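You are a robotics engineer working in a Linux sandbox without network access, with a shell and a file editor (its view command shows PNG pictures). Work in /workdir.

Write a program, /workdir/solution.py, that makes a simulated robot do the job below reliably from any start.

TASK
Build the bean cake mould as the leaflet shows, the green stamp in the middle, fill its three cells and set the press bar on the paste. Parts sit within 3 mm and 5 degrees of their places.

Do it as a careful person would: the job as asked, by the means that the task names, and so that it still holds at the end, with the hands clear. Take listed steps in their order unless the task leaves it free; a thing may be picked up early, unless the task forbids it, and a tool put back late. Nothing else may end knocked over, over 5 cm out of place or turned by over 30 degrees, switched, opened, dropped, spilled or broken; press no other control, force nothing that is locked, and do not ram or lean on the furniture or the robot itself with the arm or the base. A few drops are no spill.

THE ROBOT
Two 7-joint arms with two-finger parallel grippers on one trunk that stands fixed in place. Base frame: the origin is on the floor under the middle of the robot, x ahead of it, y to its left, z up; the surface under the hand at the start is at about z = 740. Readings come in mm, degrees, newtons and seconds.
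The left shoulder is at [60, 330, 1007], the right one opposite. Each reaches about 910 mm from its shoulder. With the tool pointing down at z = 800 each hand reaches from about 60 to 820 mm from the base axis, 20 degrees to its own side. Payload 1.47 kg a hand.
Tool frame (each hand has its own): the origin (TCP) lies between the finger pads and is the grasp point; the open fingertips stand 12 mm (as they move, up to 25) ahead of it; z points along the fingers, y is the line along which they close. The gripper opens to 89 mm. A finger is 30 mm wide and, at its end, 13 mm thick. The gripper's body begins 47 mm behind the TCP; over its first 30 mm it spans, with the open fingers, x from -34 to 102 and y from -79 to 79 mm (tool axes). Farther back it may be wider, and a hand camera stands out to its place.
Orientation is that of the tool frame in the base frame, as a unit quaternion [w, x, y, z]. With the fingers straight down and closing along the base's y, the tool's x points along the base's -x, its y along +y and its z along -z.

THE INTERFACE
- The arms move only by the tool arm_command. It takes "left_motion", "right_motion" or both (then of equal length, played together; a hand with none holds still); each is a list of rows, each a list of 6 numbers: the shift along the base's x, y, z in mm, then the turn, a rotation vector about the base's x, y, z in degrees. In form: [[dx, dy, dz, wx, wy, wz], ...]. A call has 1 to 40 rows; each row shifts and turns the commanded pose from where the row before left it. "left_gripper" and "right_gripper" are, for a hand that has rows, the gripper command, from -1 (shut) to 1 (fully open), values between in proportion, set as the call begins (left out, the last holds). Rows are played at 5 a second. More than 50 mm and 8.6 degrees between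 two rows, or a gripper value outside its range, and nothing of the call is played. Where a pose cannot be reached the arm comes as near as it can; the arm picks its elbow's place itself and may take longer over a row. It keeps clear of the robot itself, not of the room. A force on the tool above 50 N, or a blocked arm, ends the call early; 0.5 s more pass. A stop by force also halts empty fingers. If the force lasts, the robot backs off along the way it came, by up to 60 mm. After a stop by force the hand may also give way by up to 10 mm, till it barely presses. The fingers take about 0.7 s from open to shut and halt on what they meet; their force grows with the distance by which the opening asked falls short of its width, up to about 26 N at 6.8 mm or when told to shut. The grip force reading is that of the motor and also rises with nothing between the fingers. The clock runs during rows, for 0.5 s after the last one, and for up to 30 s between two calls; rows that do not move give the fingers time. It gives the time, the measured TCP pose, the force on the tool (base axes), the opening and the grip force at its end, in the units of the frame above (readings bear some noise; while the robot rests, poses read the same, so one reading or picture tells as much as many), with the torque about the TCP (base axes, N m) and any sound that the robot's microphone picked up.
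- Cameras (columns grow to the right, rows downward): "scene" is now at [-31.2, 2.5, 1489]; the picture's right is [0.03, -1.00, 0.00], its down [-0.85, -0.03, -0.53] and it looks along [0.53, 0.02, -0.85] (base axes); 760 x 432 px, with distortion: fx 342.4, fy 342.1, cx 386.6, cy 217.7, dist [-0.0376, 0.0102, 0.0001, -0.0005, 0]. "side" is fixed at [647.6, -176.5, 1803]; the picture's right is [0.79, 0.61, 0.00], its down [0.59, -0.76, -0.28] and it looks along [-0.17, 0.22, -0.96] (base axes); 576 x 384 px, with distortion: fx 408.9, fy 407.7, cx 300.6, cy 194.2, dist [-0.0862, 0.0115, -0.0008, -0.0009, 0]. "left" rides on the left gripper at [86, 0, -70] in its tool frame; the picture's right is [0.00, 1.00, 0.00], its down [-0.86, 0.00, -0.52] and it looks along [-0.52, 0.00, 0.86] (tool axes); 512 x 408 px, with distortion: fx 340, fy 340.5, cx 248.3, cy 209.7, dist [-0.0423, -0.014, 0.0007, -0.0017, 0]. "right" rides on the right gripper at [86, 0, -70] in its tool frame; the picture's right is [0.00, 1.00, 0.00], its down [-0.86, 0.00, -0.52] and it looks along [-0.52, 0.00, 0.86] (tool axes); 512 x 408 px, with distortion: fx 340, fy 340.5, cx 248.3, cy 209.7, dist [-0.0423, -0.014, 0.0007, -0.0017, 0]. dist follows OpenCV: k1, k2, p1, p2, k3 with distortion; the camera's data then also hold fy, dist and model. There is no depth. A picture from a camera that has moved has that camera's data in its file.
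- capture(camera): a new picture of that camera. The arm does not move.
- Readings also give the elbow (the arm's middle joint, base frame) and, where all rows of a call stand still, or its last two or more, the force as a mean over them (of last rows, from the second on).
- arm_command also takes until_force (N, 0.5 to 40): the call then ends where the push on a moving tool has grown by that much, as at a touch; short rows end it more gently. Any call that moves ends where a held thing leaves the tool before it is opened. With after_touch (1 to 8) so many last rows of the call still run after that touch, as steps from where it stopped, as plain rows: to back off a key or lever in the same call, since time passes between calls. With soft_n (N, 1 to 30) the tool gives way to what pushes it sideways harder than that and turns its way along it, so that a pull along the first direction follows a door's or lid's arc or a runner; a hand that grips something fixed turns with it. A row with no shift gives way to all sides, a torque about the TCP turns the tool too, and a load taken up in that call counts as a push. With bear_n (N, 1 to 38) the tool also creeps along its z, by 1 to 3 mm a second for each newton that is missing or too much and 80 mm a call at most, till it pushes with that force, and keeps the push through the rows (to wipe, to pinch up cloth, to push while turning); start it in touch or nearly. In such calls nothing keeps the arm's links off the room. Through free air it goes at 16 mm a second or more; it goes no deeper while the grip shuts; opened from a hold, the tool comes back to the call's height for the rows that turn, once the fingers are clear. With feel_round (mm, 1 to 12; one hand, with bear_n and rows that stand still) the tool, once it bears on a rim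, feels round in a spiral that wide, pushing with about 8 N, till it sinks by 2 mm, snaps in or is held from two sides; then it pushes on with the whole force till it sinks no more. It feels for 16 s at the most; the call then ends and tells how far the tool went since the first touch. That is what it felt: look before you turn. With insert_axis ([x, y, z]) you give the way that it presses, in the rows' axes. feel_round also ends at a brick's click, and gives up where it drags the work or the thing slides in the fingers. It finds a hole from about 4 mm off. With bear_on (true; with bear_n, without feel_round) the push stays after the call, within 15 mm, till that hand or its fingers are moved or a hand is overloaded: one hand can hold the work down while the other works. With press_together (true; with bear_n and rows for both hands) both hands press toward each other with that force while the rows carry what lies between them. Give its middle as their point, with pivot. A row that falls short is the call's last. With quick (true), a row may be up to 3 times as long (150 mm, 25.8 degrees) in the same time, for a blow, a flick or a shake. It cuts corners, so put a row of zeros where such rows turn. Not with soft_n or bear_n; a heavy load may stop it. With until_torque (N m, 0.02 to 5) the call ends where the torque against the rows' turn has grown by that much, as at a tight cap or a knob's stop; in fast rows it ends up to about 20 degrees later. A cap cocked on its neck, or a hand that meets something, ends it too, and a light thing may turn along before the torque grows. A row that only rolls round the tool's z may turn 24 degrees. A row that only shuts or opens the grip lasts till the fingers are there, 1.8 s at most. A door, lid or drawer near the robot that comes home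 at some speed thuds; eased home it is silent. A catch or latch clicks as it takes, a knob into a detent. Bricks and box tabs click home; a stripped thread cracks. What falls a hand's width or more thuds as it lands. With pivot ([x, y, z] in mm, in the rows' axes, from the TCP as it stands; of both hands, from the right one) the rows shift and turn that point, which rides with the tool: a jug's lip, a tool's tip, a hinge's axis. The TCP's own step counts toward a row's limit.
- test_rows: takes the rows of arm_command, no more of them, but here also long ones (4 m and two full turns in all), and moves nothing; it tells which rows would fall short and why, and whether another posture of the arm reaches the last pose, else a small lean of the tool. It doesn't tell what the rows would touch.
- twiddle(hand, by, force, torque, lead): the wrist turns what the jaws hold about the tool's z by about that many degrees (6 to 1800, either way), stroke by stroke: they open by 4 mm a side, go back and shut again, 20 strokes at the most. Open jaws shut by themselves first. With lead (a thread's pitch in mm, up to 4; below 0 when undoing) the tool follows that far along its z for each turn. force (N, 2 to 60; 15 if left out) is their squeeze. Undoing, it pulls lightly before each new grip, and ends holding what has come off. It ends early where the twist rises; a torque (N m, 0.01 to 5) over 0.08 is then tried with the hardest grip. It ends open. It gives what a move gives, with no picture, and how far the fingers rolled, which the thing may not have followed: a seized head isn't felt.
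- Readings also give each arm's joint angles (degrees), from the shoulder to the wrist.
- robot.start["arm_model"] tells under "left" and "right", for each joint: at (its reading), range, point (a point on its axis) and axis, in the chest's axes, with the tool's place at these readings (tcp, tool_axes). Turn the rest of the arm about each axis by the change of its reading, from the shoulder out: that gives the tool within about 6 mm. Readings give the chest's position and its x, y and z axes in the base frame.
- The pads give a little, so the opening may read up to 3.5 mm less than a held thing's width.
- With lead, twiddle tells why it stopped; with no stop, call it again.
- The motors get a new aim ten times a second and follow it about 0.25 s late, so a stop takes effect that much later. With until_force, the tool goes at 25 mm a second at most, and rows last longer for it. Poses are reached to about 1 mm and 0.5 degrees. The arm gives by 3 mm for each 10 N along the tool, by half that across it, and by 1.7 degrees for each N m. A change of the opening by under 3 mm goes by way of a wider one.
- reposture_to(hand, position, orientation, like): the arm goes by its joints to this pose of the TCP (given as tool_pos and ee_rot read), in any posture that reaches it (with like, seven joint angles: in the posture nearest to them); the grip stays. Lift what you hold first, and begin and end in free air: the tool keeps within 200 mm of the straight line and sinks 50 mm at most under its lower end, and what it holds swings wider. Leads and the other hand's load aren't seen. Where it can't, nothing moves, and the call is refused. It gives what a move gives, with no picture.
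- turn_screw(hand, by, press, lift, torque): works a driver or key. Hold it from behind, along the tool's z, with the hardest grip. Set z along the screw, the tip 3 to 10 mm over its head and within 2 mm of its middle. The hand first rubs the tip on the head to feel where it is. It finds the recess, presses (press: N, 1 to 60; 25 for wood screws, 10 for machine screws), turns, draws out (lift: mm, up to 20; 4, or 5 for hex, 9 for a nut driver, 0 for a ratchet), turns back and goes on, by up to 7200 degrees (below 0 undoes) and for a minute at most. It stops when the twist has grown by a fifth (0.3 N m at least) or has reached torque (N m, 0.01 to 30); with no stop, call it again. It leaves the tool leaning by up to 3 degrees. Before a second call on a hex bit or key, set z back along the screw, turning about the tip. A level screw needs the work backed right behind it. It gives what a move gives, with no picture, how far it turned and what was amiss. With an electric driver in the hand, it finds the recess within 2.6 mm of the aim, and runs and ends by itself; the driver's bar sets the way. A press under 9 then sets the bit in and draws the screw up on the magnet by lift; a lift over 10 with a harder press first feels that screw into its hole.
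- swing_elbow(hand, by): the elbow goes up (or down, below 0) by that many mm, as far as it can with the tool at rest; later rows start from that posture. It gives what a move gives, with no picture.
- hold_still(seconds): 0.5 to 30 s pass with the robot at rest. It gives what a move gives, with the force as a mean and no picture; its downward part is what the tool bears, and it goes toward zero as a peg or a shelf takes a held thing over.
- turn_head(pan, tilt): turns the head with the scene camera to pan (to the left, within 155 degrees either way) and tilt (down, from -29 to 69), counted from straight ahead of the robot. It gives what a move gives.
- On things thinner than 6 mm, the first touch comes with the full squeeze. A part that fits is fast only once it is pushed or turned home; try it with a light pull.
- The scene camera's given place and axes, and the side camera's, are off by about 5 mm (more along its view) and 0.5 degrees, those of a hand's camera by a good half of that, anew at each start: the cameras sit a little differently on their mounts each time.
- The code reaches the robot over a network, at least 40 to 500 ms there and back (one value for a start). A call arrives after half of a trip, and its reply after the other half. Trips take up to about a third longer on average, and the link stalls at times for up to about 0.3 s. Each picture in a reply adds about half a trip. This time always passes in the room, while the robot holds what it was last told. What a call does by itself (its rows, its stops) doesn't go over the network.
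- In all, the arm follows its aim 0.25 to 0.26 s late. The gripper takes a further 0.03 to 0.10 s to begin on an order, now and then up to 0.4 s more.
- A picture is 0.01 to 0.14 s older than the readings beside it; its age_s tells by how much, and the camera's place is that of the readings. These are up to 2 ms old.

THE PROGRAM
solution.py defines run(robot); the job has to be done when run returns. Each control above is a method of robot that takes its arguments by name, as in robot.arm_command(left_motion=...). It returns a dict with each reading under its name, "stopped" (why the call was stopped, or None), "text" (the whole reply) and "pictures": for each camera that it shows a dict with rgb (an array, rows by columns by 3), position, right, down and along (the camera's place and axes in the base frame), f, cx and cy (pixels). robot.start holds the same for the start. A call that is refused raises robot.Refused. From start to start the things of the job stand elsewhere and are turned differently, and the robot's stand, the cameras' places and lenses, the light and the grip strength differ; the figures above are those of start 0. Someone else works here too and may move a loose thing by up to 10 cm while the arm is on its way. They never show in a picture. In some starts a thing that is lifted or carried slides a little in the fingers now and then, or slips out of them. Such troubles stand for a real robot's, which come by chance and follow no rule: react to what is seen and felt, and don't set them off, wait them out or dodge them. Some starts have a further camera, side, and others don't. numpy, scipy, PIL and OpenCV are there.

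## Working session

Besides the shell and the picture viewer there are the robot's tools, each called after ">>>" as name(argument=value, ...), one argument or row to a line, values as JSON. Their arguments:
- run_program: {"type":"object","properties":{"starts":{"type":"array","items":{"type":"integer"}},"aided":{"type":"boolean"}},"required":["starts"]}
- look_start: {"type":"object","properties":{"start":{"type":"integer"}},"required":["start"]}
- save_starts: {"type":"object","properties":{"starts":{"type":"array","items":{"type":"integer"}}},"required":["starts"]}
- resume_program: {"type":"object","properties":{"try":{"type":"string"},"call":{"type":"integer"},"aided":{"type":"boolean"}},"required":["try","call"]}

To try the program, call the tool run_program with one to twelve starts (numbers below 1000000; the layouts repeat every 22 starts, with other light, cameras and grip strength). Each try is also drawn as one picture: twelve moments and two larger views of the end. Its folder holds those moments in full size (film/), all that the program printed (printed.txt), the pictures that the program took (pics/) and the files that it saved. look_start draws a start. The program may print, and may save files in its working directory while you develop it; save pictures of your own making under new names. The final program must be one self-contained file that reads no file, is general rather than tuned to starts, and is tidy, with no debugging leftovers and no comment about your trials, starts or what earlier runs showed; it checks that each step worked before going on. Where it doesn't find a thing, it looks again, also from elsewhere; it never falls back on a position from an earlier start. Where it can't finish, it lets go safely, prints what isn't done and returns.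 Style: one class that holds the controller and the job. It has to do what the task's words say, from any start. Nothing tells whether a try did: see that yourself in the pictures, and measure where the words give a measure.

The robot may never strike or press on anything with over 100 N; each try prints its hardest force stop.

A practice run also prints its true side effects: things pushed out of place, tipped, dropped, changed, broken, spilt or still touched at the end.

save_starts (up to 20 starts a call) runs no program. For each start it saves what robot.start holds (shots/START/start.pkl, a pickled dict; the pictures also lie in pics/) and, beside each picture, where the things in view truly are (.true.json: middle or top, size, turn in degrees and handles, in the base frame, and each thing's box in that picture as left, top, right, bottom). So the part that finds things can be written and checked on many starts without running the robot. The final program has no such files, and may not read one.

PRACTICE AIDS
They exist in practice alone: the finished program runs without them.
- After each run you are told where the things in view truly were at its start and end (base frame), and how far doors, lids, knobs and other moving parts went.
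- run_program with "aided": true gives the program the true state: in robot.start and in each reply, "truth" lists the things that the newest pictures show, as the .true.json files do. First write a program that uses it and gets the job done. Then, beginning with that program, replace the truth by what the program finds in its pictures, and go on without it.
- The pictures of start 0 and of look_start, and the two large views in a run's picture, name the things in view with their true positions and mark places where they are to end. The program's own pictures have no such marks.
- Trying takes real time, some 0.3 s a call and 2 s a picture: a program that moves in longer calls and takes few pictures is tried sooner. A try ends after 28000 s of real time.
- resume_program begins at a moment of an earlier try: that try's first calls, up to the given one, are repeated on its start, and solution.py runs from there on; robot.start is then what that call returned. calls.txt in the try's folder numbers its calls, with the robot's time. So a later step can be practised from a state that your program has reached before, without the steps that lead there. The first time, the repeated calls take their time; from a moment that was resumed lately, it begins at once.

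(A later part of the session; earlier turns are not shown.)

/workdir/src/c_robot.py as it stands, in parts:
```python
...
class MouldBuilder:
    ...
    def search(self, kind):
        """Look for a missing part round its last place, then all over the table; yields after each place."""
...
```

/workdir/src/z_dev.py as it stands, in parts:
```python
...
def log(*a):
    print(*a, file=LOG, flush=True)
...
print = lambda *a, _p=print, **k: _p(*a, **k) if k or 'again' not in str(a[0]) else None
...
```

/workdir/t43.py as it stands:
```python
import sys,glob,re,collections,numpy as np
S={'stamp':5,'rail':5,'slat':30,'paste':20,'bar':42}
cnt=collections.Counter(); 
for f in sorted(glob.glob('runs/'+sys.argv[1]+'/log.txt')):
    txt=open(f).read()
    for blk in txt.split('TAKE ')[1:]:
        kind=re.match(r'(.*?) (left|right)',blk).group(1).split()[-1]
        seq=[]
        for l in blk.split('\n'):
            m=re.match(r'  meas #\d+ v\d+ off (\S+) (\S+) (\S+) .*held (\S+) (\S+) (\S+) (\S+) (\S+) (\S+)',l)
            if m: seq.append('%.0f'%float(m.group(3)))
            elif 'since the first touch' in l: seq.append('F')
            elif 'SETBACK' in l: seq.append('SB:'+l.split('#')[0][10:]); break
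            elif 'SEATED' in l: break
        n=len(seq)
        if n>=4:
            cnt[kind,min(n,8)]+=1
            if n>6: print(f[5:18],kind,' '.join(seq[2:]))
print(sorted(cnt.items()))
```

View /workdir/pics/m.png

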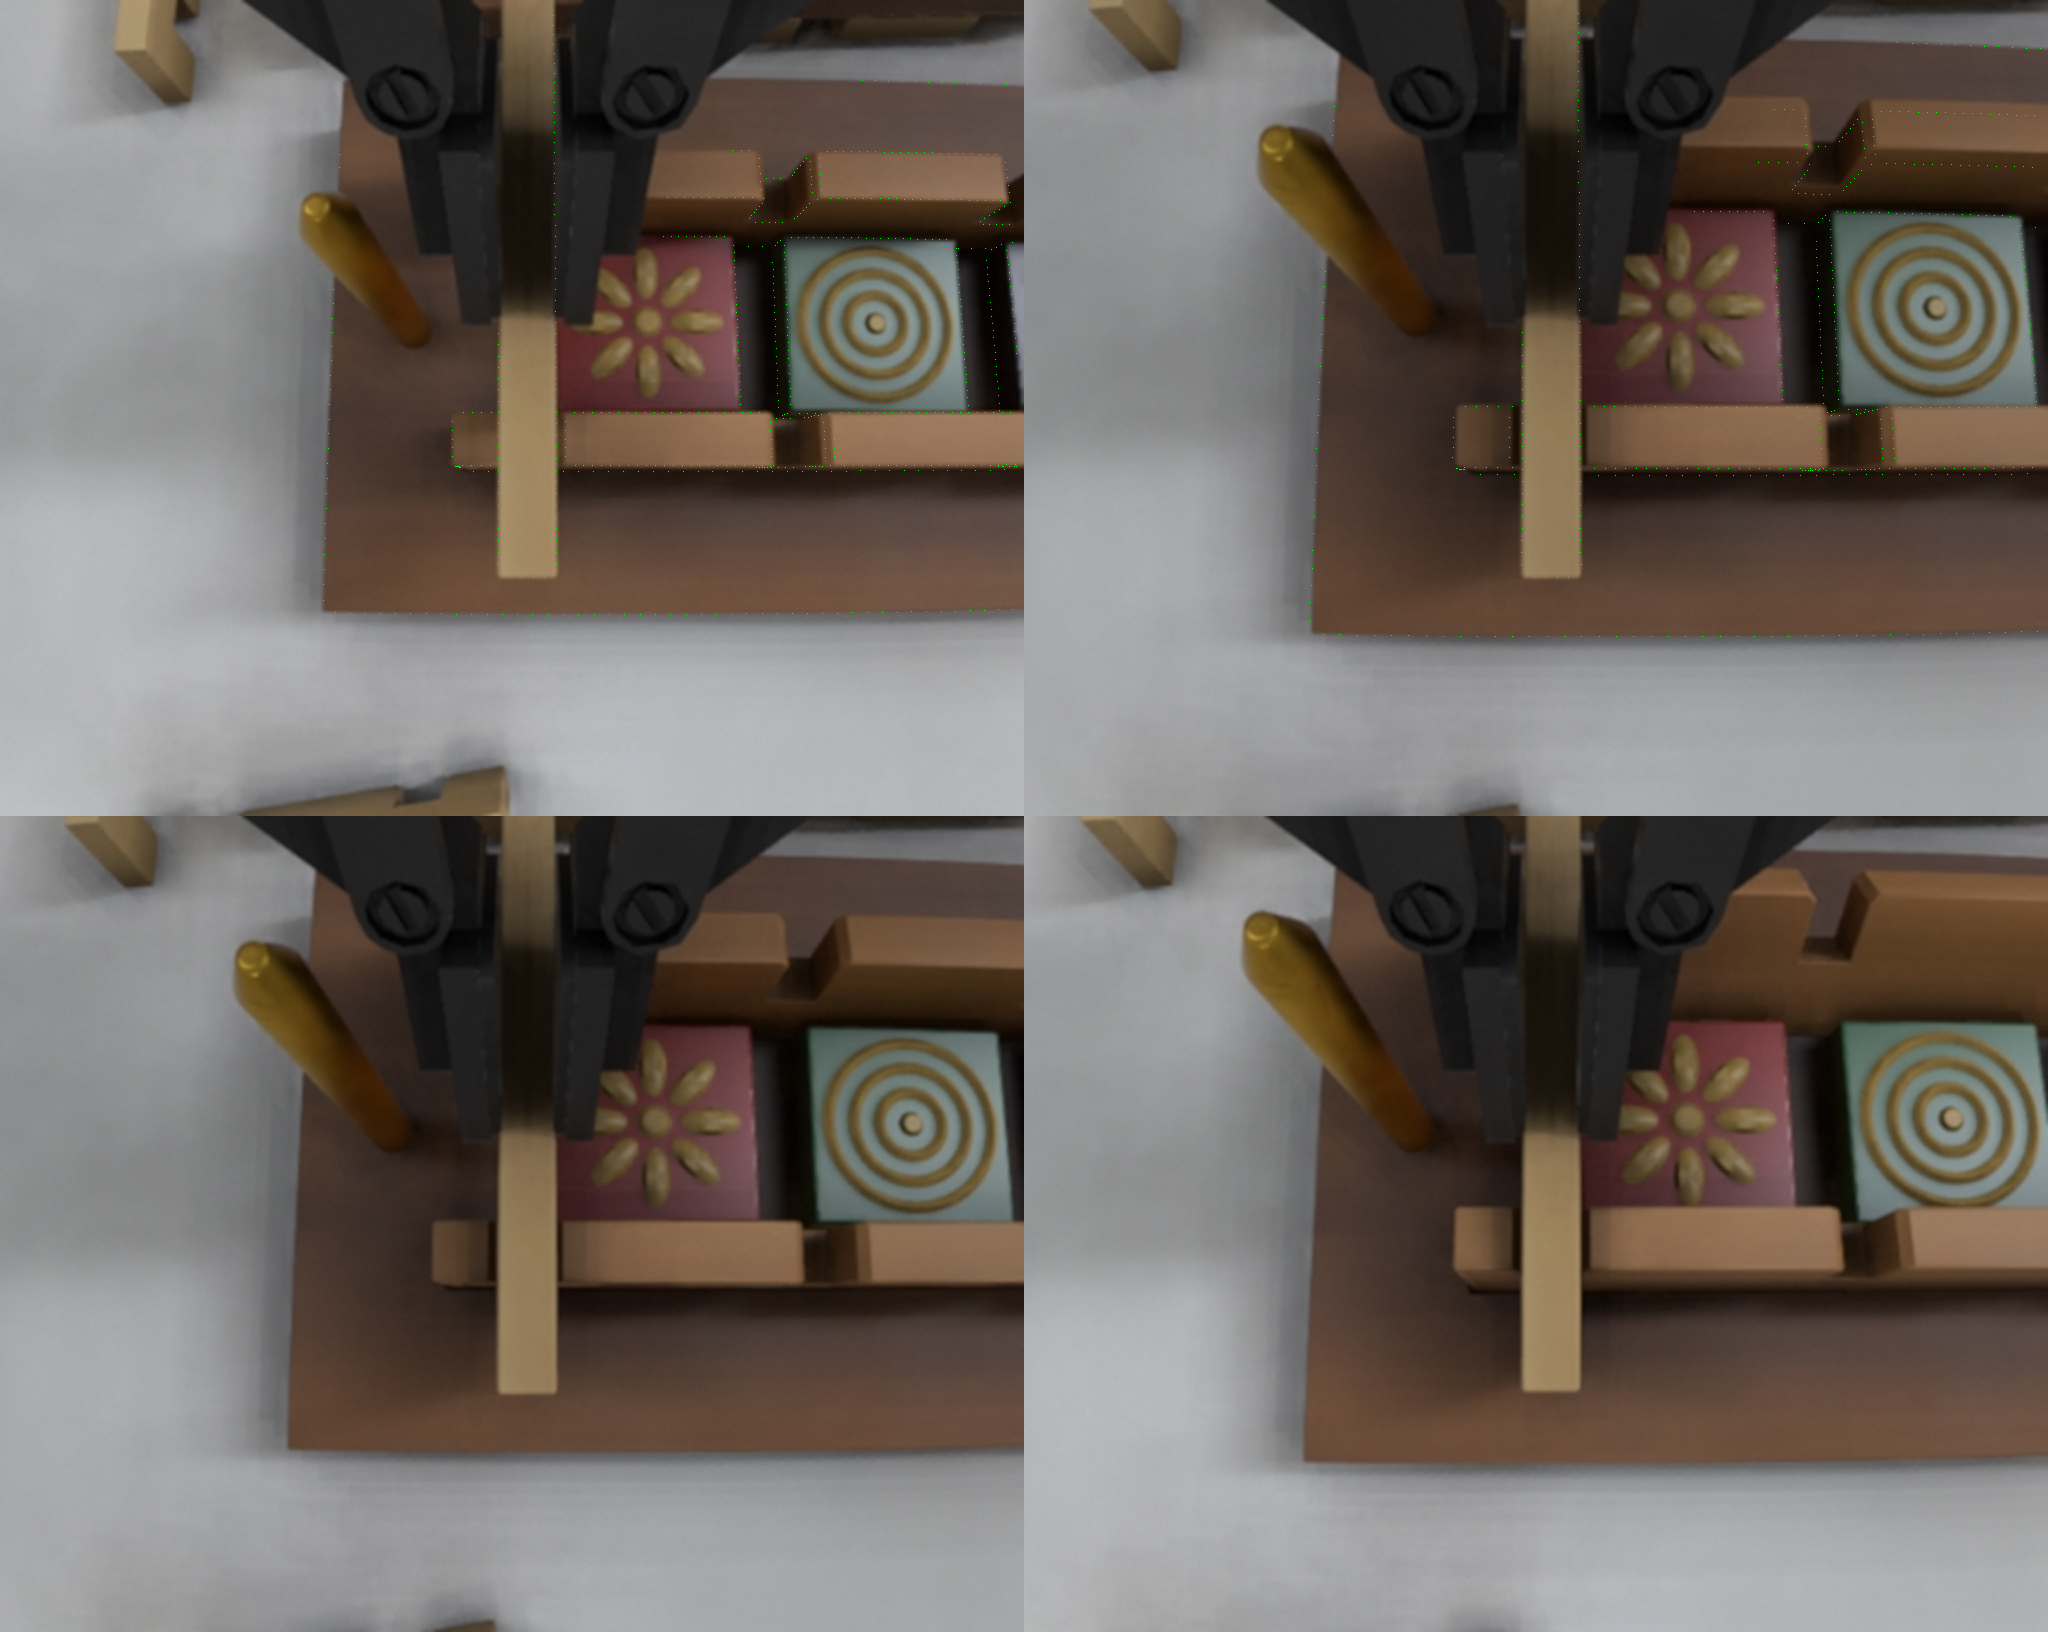

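```bash
cd /workdir; cat > t54.py <<'E'
import sys,glob,re,collections,numpy as np
rows=[]
for f in sorted(glob.glob('runs/0[234]*/log.txt')):
    txt=open(f).read()
    for blk in txt.split('TAKE ')[1:]:
        m=re.match(r'(.*?) (left|right).* tilt (\d+) tilts',blk)
        if not m or m.group(1)!='slat': continue
        lean=int(m.group(3)); seq=[]
        for l in blk.split('\n'):
            m=re.match(r'  meas #\d+ v(\d+) off (\S+) (\S+) (\S+) .*held (\S+) (\S+) (\S+) (\S+) (\S+) (\S+)',l)
            if m: seq.append(tuple(float(m.group(i)) for i in (2,3,4)))
            elif 'since the first touch' in l: seq.append('F'+re.search(r'\[.*?\]',l).group(0))
            elif 'SETBACK' in l: seq.append('SB:'+l.split('#')[0][10:]); break
            elif 'SEATED' in l: break
        if len(seq)>=4: rows.append((f[5:18],lean,seq))
print(len(rows))
c=collections.Counter()
for f,lean,seq in rows:
    ok=isinstance(seq[3],tuple) and seq[3][2]<4
    c[lean,ok]+=1
    if not ok and isinstance(seq[3],tuple): print(f,lean,' '.join(s if isinstance(s,str) else '(%.1f %.1f %.0f)'%s for s in seq[2:9]))
print(sorted(c.items()))
E
python3 t54.py
```

```text
99
044_start1039 24 (-0.8 -0.3 34) (0.4 -0.3 12) (-0.3 -0.2 -1)
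044_start1040 30 (0.5 0.4 33) (0.7 1.0 14) F[-0.8, -0.6, -0.4] (0.3 1.0 2)
044_start1046 0 (0.3 0.7 32) (-0.7 0.6 13) F[-0.3, 0.6, -13.0] (-0.9 0.2 -0)
044_start1048 24 (1.5 -0.8 33) (1.2 -0.8 14) F[-0.8, 0.1, -13.1] (1.2 -0.3 1)
044_start1048 24 (0.0 -0.9 33) (-0.4 -0.6 13) (0.9 0.6 0)
044_start1049 24 (0.7 -0.2 33) (0.2 -1.3 14) F[-0.2, 0.3, -13.6] (0.2 -0.4 -0)
044_start1049 0 (0.1 -1.2 33) (-0.5 -0.2 13) (1.1 0.1 0)
044_start1049 10 (-0.0 0.9 33) (0.0 -0.8 13) F[0.4, 0.0, -12.8] (0.5 -0.7 -0)
044_start1052 24 (0.0 -0.8 33) (0.7 -0.3 16) (0.1 -0.2 3) (-3.8 -1.4 30) (-1.8 -1.1 16) (-1.1 -1.8 33) (0.1 -0.3 3)
044_start1053 0 (-0.8 0.3 32) (-1.2 0.2 14) F[-1.0, 1.0, -13.6] (-0.5 -0.4 0)
044_start1053 18 (0.0 -0.0 31) (0.8 -0.5 13) F[-0.8, 1.2, -13.4] (0.4 0.3 -0)
044_start1054 24 (0.6 0.3 34) (1.1 -0.4 13) F[-0.4, 1.1, -13.1] (0.7 0.5 -1)
044_start1054 0 (0.4 -1.3 33) (0.5 -0.6 12) F[-0.7, -0.4, -12.8] (-0.5 -0.6 -1)
044_start1055 24 (-0.8 -1.0 34) (0.4 -0.4 12) (0.2 0.1 0)
044_start1055 30 (-0.7 -1.0 34) (1.6 -1.0 27) F[-0.7, 1.8, -27.7] (0.5 0.7 -1)
045_start1056 0 (0.3 0.8 33) (-0.4 0.8 13) F[-0.6, 0.6, -13.1] (-0.2 0.5 -0)
045_start1058 24 (-0.3 0.6 34) (0.5 -1.0 12) F[-0.6, 1.7, -0.1] (0.4 0.7 -0)
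045_start1059 24 (-0.8 -1.1 32) (-0.1 -1.3 12) F[-1.0, 0.1, -12.7] (0.8 -0.9 -1)
045_start1060 24 (0.5 -1.3 33) (0.8 -0.5 12) F[-0.2, -0.5, -13.1] (-0.3 -0.9 -1)
045_start1061 24 (-0.4 0.5 33) (0.3 -0.2 12) F[-0.4, -0.7, -12.8] (-0.2 -0.9 -0)
045_start1062 0 (0.2 0.6 33) (-0.9 0.4 13) F[-0.6, -0.1, -12.7] (-0.5 0.3 0)
045_start1063 24 (-1.4 0.8 34) (-0.6 -0.9 15) (0.7 -0.4 9) (-3.7 -1.5 30) (-2.0 -0.7 13) (-2.1 -0.5 8) (-2.2 -4.3 31)
045_start1063 0 (1.3 -1.0 32) (1.1 0.4 13) F[0.4, 0.4, -13.3] (0.5 -0.3 -0)
045_start1064 18 (1.4 -0.7 33) (-0.2 0.6 13) (0.6 -0.1 -1)
045_start1065 10 (0.6 -0.1 33) (-0.1 -0.2 12) (0.3 0.1 -0)
045_start1065 10 (0.2 -0.4 34) (-0.2 -0.1 14) F[-1.2, 1.2, -13.8] (0.8 -0.4 0)
045_start1066 90 (0.8 0.1 34) (-0.2 -1.0 14) F[-1.5, 0.0, -12.7] (-0.4 -0.1 0)
045_start1067 0 (0.3 0.4 32) (0.5 -0.5 13) (-1.0 0.4 -0)
[((0, False), 8), ((0, True), 25), ((10, False), 3), ((10, True), 3), ((18, False), 2), ((18, True), 2), ((24, False), 12), ((24, True), 37), ((30, False), 2), ((30, True), 3), ((36, True), 1), ((90, False), 1)]
```

```bash
cd /workdir; sed -i 's/ tilt (\\d+) tilts/? tilt (\\d+) /' t54.py; grep -n "re.match(r'(.\*?) (left" t54.py; python3 t54.py | awk '{ if (NF>14 || /SB/ || NF<3 || /^\[/) print }' | cut -c1-220; grep -c "" /dev/null; grep -l "UNSEATED" runs/0[234]*/log.txt
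```

```text
6:        m=re.match(r'(.*?) (left|right).*? tilt (\d+) ',blk)
394
030_start1018 30 (1.6 0.5 33) (0.5 0.7 16) F[-0.6, 0.1, -13.6] (1.2 0.6 2) (0.2 -0.5 33) (-0.0 0.9 20) F[-1.1, 0.8, -15.4]
030_start1022 24 (2.1 0.6 32) (3.9 0.2 13) F[5.8, -0.3, -1.0] (8.4 1.8 13) (3.8 0.8 33) (3.5 -0.0 14) (0.8 -0.9 11)
030_start1022 24 (2.0 -0.7 32) (2.4 -0.3 11) (0.0 0.2 10) (1.5 -0.2 29) (2.2 -0.6 10) (-0.8 -0.3 9) (1.7 -0.3 30)
030_start1022 24 (-2.3 0.2 32) (-3.0 -0.0 13) (-2.1 1.7 10) (-2.4 -1.3 30) (-1.5 0.1 11) (-1.5 -3.3 9) (-2.3 -0.4 29)
030_start1022 24 (-2.8 -0.3 33) (-3.1 -0.4 10) (-3.5 -4.8 9) (0.5 0.3 30) (-2.9 0.5 9) (-2.3 -2.9 10) (-2.5 -1.2 30)
030_start1022 24 (-4.5 -0.0 33) (-0.3 0.4 9) (2.3 -2.8 9) (-1.4 -0.2 29) (-2.7 0.1 9) (-0.9 -2.9 10) (-3.0 -0.9 30)
030_start1022 24 (1.6 -0.7 33) (2.4 -0.1 14) (2.0 1.2 13) (0.7 -0.2 31) (1.7 -0.3 13) (0.9 1.3 12) (2.5 0.3 30)
030_start1022 24 (2.5 -0.2 33) (2.5 -0.2 14) (0.8 -1.7 12) (-0.3 -0.5 30) (1.6 -1.2 13) (5.4 0.6 12) (1.2 -1.2 30)
030_start1022 24 (-2.7 -0.2 32) (-2.5 0.5 10) (-2.6 -3.7 9) (-0.3 -1.4 30) (-2.8 -0.3 9) (-2.8 -3.3 10) (-1.9 -1.5 30)
037_start1038 24 (-0.4 1.0 34) (0.5 -0.8 18) F[-0.6, 0.4, -12.6] (-0.9 -0.3 5) (0.2 1.3 34) (0.6 -0.3 22) (1.6 0.4 21)
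037_start1038 24 (-0.6 1.6 36) (-0.4 -0.2 17) (-0.9 -0.9 3) (-1.1 -3.6 31) (-1.1 -1.7 17) (-0.6 -0.7 33) (-0.6 -1.0 18)
037_start1038 24 (1.4 0.3 34) (-1.0 0.5 19) F[-2.3, -0.3, -15.4] (1.2 0.7 2) (-0.5 -0.2 33) (0.5 0.4 4) (0.8 0.2 2)
044_start1052 24 (0.0 -0.8 33) (0.7 -0.3 16) (0.1 -0.2 3) (-3.8 -1.4 30) (-1.8 -1.1 16) (-1.1 -1.8 33) (0.1 -0.3 3)
045_start1063 24 (-1.4 0.8 34) (-0.6 -0.9 15) (0.7 -0.4 9) (-3.7 -1.5 30) (-2.0 -0.7 13) (-2.1 -0.5 8) (-2.2 -4.3 31)
[((0, False), 34), ((0, True), 90), ((10, False), 11), ((10, True), 22), ((18, False), 4), ((18, True), 7), ((24, False), 53), ((24, True), 147), ((30, False), 4), ((30, True), 13), ((36, True), 4), ((90, False), 2), ((9
0
runs/024_start48/log.txt
runs/030_start1023/log.txt
runs/035_start1022/log.txt
runs/045_start1063/log.txt
```

```bash
cd /workdir; python3 t43.py '0[34][4-7]*' | cut -c1-200; sed -n 140,420p runs/045_start1063/log.txt | grep -v "  meas\|refind" | cut -c1-170 | head -110
```

```text
036_start1024 paste 20 8 20 2 24 1
036_start1031 slat 34 2 F 3 32 2 1
036_start1031 slat 33 1 F 3 32 2 0
037_start1038 slat 34 18 F 5 34 22 21 31 23 F 9 31 22 F 9 SB:it does not go in 
037_start1038 slat 36 17 3 31 17 33 18 F 6 33 22 SB:it does not go in 
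037_start1038 slat 34 19 F 2 33 4 2
037_start1040 stamp 8 8 F 3 9 8 F 4 9 8 9 9 7 F 4 SB:it does not go in 
037_start1046 paste 23 7 25 4 23 3 23 2 SB:it does not go in 
044_start1048 stamp 8 4 3 5 5 7 4 F 0
044_start1052 slat 33 16 3 30 16 33 3 F 2 32 2 2 SB:it does not go in 
045_start1063 slat 34 15 9 30 13 8 31 13 F 8 32 8 8 SB:it does not go in 
045_start1063 rail 17 17 17 17 17 17 17 18 17 SB:it does not go in 
[(('bar', 4), 43), (('bar', 5), 1), (('bar', 6), 4), (('paste', 4), 143), (('paste', 8), 2), (('rail', 4), 88), (('rail', 5), 2), (('rail', 6), 7), (('rail', 8), 1), (('slat', 4), 134), (('slat', 5), 
  FOUND #512 v155 none true 567 -50 32 yaw -93 tilt 90
  inspect #521 v158 0 3 sup 0.95 0.4 -0.2 0.0 -0.0 -0.0 0.1
  inspect #521 v158 1 3 sup 0.81 0.0 0.1 0.0 -0.0 -0.0 -0.0
  inspect #521 v158 2 3 sup 0.94 0.2 -0.2 0.0 0.0 -0.0 0.2
 SEARCH #532 v161 rail ['430 230 739 -1 0 -91']
 SEARCH #544 v164 rail ['430 230 739 -1 0 -91', '549 -49 771 69 66 68']
 RESCUE handover 10s
TAKE rail right #544 v164 t=1170 at 549 -49 771 68 cost 57.3 tilt 78 tilts False cam -93 tool tilt 10
  SETBACK it is no longer there #551 v166 last 549 -48 28 board 1 -31
  recheck True 0.2 -0.2 -0.1 -0.0 sup 0.68
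  FOUND #563 v169 none true 567 -50 32 yaw -93 tilt 90
  inspect #572 v172 0 3 sup 0.93 0.4 -0.2 0.0 -0.0 -0.0 0.3
  inspect #572 v172 1 3 sup 0.82 0.0 0.0 0.0 -0.0 -0.0 -0.2
  inspect #572 v172 2 3 sup 0.94 0.1 -0.1 0.0 0.0 -0.0 0.0
 SEARCH #583 v175 rail ['430 230 739 -1 0 -91', '550 -50 772 71 68 67']
 RESCUE handover 10s
DRAG rail #583 v175 at 567 -51 771 by 14 -79 lean 0
  recheck True -0.2 0.4 -0.1 0.0 sup 0.73
  FOUND #600 v178 none true 570 -51 32 yaw -94 tilt 90
 SEARCH #611 v181 rail ['430 230 739 -1 0 -91']
 SEARCH #623 v184 rail ['430 230 739 -1 0 -91', '552 -50 771 70 65 67']
 RESCUE handover 10s
TAKE rail right #623 v184 t=1410 at 552 -50 771 67 cost 65.7 tilt 80 tilts False cam 79 tool tilt 32
  SETBACK the fingers missed it #633 v187 last 552 -51 31 board -2 -34
  recheck True 0.1 -0.4 -0.1 -0.0 sup 0.71
  FOUND #645 v190 none true 564 -51 32 yaw -96 tilt 90
  inspect #654 v193 0 3 sup 0.92 0.4 -0.4 0.0 -0.0 -0.0 0.0
  inspect #654 v193 1 3 sup 0.82 0.1 -0.0 0.0 -0.0 -0.0 -0.0
  inspect #654 v193 2 3 sup 0.95 0.1 -0.2 0.0 0.0 -0.0 -0.0
 SEARCH #665 v196 rail ['430 230 739 -1 0 -91']
 SEARCH #677 v199 rail ['430 230 739 -1 0 -91']
 SEARCH #688 v202 rail ['430 230 739 -1 0 -91', '546 -50 771 70 64 66']
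 RESCUE handover 10s
TAKE rail right #688 v202 t=1599 at 546 -50 771 66 cost 74.6 tilt 78 tilts False cam -93 tool tilt 18
  SETBACK the fingers missed it #696 v205 last 547 -49 29 board 0 -28
  recheck True 0.0 -0.1 -0.1 -0.0 sup 0.69
  FOUND #708 v208 none true 562 -50 32 yaw -93 tilt 90
  inspect #717 v211 0 3 sup 0.94 0.4 0.5 0.0 -0.0 -0.0 0.1
  inspect #717 v211 1 3 sup 0.82 -0.0 0.5 0.0 -0.0 -0.0 0.1
  inspect #717 v211 2 3 sup 0.90 -0.6 -0.2 0.0 0.0 -0.0 0.0
 SEARCH #728 v214 rail ['430 230 739 -1 0 -91']
 SEARCH #740 v217 rail ['430 230 739 -1 0 -91']
 SEARCH #751 v220 rail ['430 230 739 -1 0 -91']
 SEARCH #760 v223 rail ['430 230 739 -1 0 -91']
 SEARCH #782 v229 rail ['430 230 739 -1 0 -91']
 SEARCH #791 v232 rail ['430 230 739 -1 0 -91']
 SEARCH #800 v235 rail ['430 230 739 -1 0 -91']
 SEARCH #811 v238 rail ['430 230 739 -1 0 -91']
 SEARCH #831 v244 rail ['430 230 739 -1 0 -91', '543 -49 771 -67 71 -72']
 RESCUE handover 11s
DRAG rail #831 v244 at 561 -50 772 by 14 -79 lean 0
  FOUND #847 v247 577 -118 31 yaw -94 tilt 89 true 577 -117 32 yaw -94 tilt 90
 RESCUE handover 11s
TAKE rail right #847 v247 t=2077 at 559 -117 771 -72 cost 6.2 tilt 90 tilts False cam 86 tool tilt 1
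  took True #855 v250 open 35.2 held 1.1 0.0 0.6 0.0 0.0 0.0
  inhand #859 v251 0.6 -0.2 1.0 0.1 0.6 -0.1 sup 0.87
  inhand #861 v252 0.5 -0.3 1.2 0.1 0.8 -0.1 sup 0.89
  #862 reposture_to REFUSED it found no way there; nothing moved
  #864 reposture_to REFUSED it found no way there; nothing moved
  #866 reposture_to REFUSED it found no way there; nothing moved
  SETBACK the hand did not get there #866 v252 last 519 -49 241 board -1 0
  inhand #874 v253 1.0 -0.3 0.2 0.1 0.5 -0.1 sup 0.96
  recheck True 0.2 0.5 -0.0 0.0 sup 0.72
  FOUND #888 v256 none true 576 -117 32 yaw -94 tilt 90
  inspect #897 v259 0 3 sup 0.91 0.3 0.4 -0.0 -0.0 -0.0 -0.0
  inspect #897 v259 1 3 sup 0.77 0.0 0.4 0.0 -0.0 -0.0 0.1
  inspect #897 v259 2 3 sup 0.93 -0.5 -0.2 0.0 0.0 0.0 0.1
 SEARCH #908 v262 rail ['430 230 739 -1 0 -91']
 SEARCH #920 v265 rail ['430 230 739 -1 0 -91']
 SEARCH #931 v268 rail ['430 230 739 -1 0 -91', '558 -116 771 -67 71 -72']
 RESCUE handover 12s
TAKE rail right #931 v268 t=2292 at 558 -116 771 -72 cost 26.8 tilt 90 tilts False cam 86 tool tilt 1
  took True #939 v271 open 35.2 held 0.0 0.0 0.4 0.0 0.0 0.0
  inhand #943 v272 -0.6 -0.4 0.7 0.1 0.2 -0.1 sup 0.99
  inhand #945 v273 -0.5 -0.4 0.7 0.2 0.2 -0.1 sup 0.97
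  inhand #948 v274 -0.5 -0.4 0.7 0.2 0.2 -0.1 sup 0.99
  HANDED #956 v274 left open 11.8 held 0.9 0.0 0.6 0.0 0.0 0.0
  SEATED #969 v279 0.2 -0.0 sup 0.99
TAKE rail left #969 v279 t=2370 at 430 230 739 -91 cost 1.9 tilt 0 tilts False cam -91 tool tilt 1
  took True #981 v283 open 11.9 held -0.5 0.0 -0.5 0.0 0.0 0.0
  SEATED #995 v288 -0.5 -0.3 sup 0.95
  inspect #1007 v291 3 3 sup 0.72 0.3 -0.1 -0.0 -0.0 -0.0 0.1
  inspect #1007 v291 4 3 sup 0.86 0.3 0.3 -0.1 0.0 0.0 0.1
TAKE slat left #1007 v291 t=2419 at 608 229 741 23 cost 32.6 tilt 24 tilts False cam 23 tool tilt 23
  took True #1019 v295 open 9.8 held -0.1 0.0 0.3 -0.0 -0.0 -0.0
  SEATED #1033 v300 0.5 -0.2 sup 1.00
TAKE slat left #1033 v300 t=2476 at 672 152 740 176 cost 34.9 tilt 24 tilts False cam -4 tool tilt 24
  took True #1042 v303 open 10.0 held -0.5 0.0 1.2 0.0 -0.0 0.0
  SEATED #1056 v308 -0.0 -0.5 sup 0.99
TAKE slat left #1056 v308 t=2516 at 746 239 740 171 cost 1.8 tilt 0 tilts False cam -9 tool tilt 0
  took True #1067 v312 open 9.9 held 0.7 0.0 -0.3 0.0 0.0 0.0
  #1079 arm_command: the left tool went since the first touch: [0.4, 0.4, -13.3] | stopped in row 5 (left hand): it sank and bears again, or is held from two sides; the c
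  SEATED #1084 v318 0.4 -0.4 sup 0.95
TAKE slat left #1084 v318 t=2552 at 391 114 740 97 cost 5.6 tilt 0 tilts False cam -83 tool tilt 0
  took True #1095 v322 open 10.0 held -0.6 0.0 -0.1 0.0 0.0 0.0
  SEATED #1109 v327 -0.4 -0.3 sup 0.92
  inspect #1121 v330 5 3 sup 0.87 -0.5 -0.0 0.0 -0.4 0.0 -0.1
  inspect #1121 v330 6 3 sup 0.85 0.2 -0.6 0.0 -0.2 -0.0 -0.0
  inspect #1121 v330 7 3 sup 0.82 0.3 -0.3 0.0 -0.1 -0.0 -0.1
  inspect #1121 v330 8 3 sup 0.83 -0.4 -0.3 -0.0 -0.1 -0.0 0.0
TAKE paste right #1121 v330 t=2600 at 629 -401 739 46 cost 5.6 tilt 0 tilts False cam 46 tool tilt 0
  took True #1131 v334 open 42.2 held -0.8 0.0 0.0 0.0 0.0 0.0
  centred 6 0.4 0.3 0.7 0.1 0.0 -0.1
  SEATED #1151 v339 0.1 -0.3 sup 0.61
TAKE paste right #1151 v339 t=2646 at 526 -406 744 82 cost 7.5 tilt 0 tilts False cam 82 tool tilt 0
  took True #1163 v343 open 42.0 held 0.5 0.0 0.0 0.0 0.0 0.0
  centred 6 0.4 -0.8 0.4 -0.0 -0.1 -0.1
  SEATED #1183 v348 -0.9 -1.0 sup 0.50
TAKE paste right #1183 v348 t=2685 at 408 -341 736 76 cost 8.7 tilt 0 tilts False cam 76 tool tilt 0
  took True #1192 v351 open 41.9 held 0.1 0.0 0.4 0.0 0.0 0.0
```

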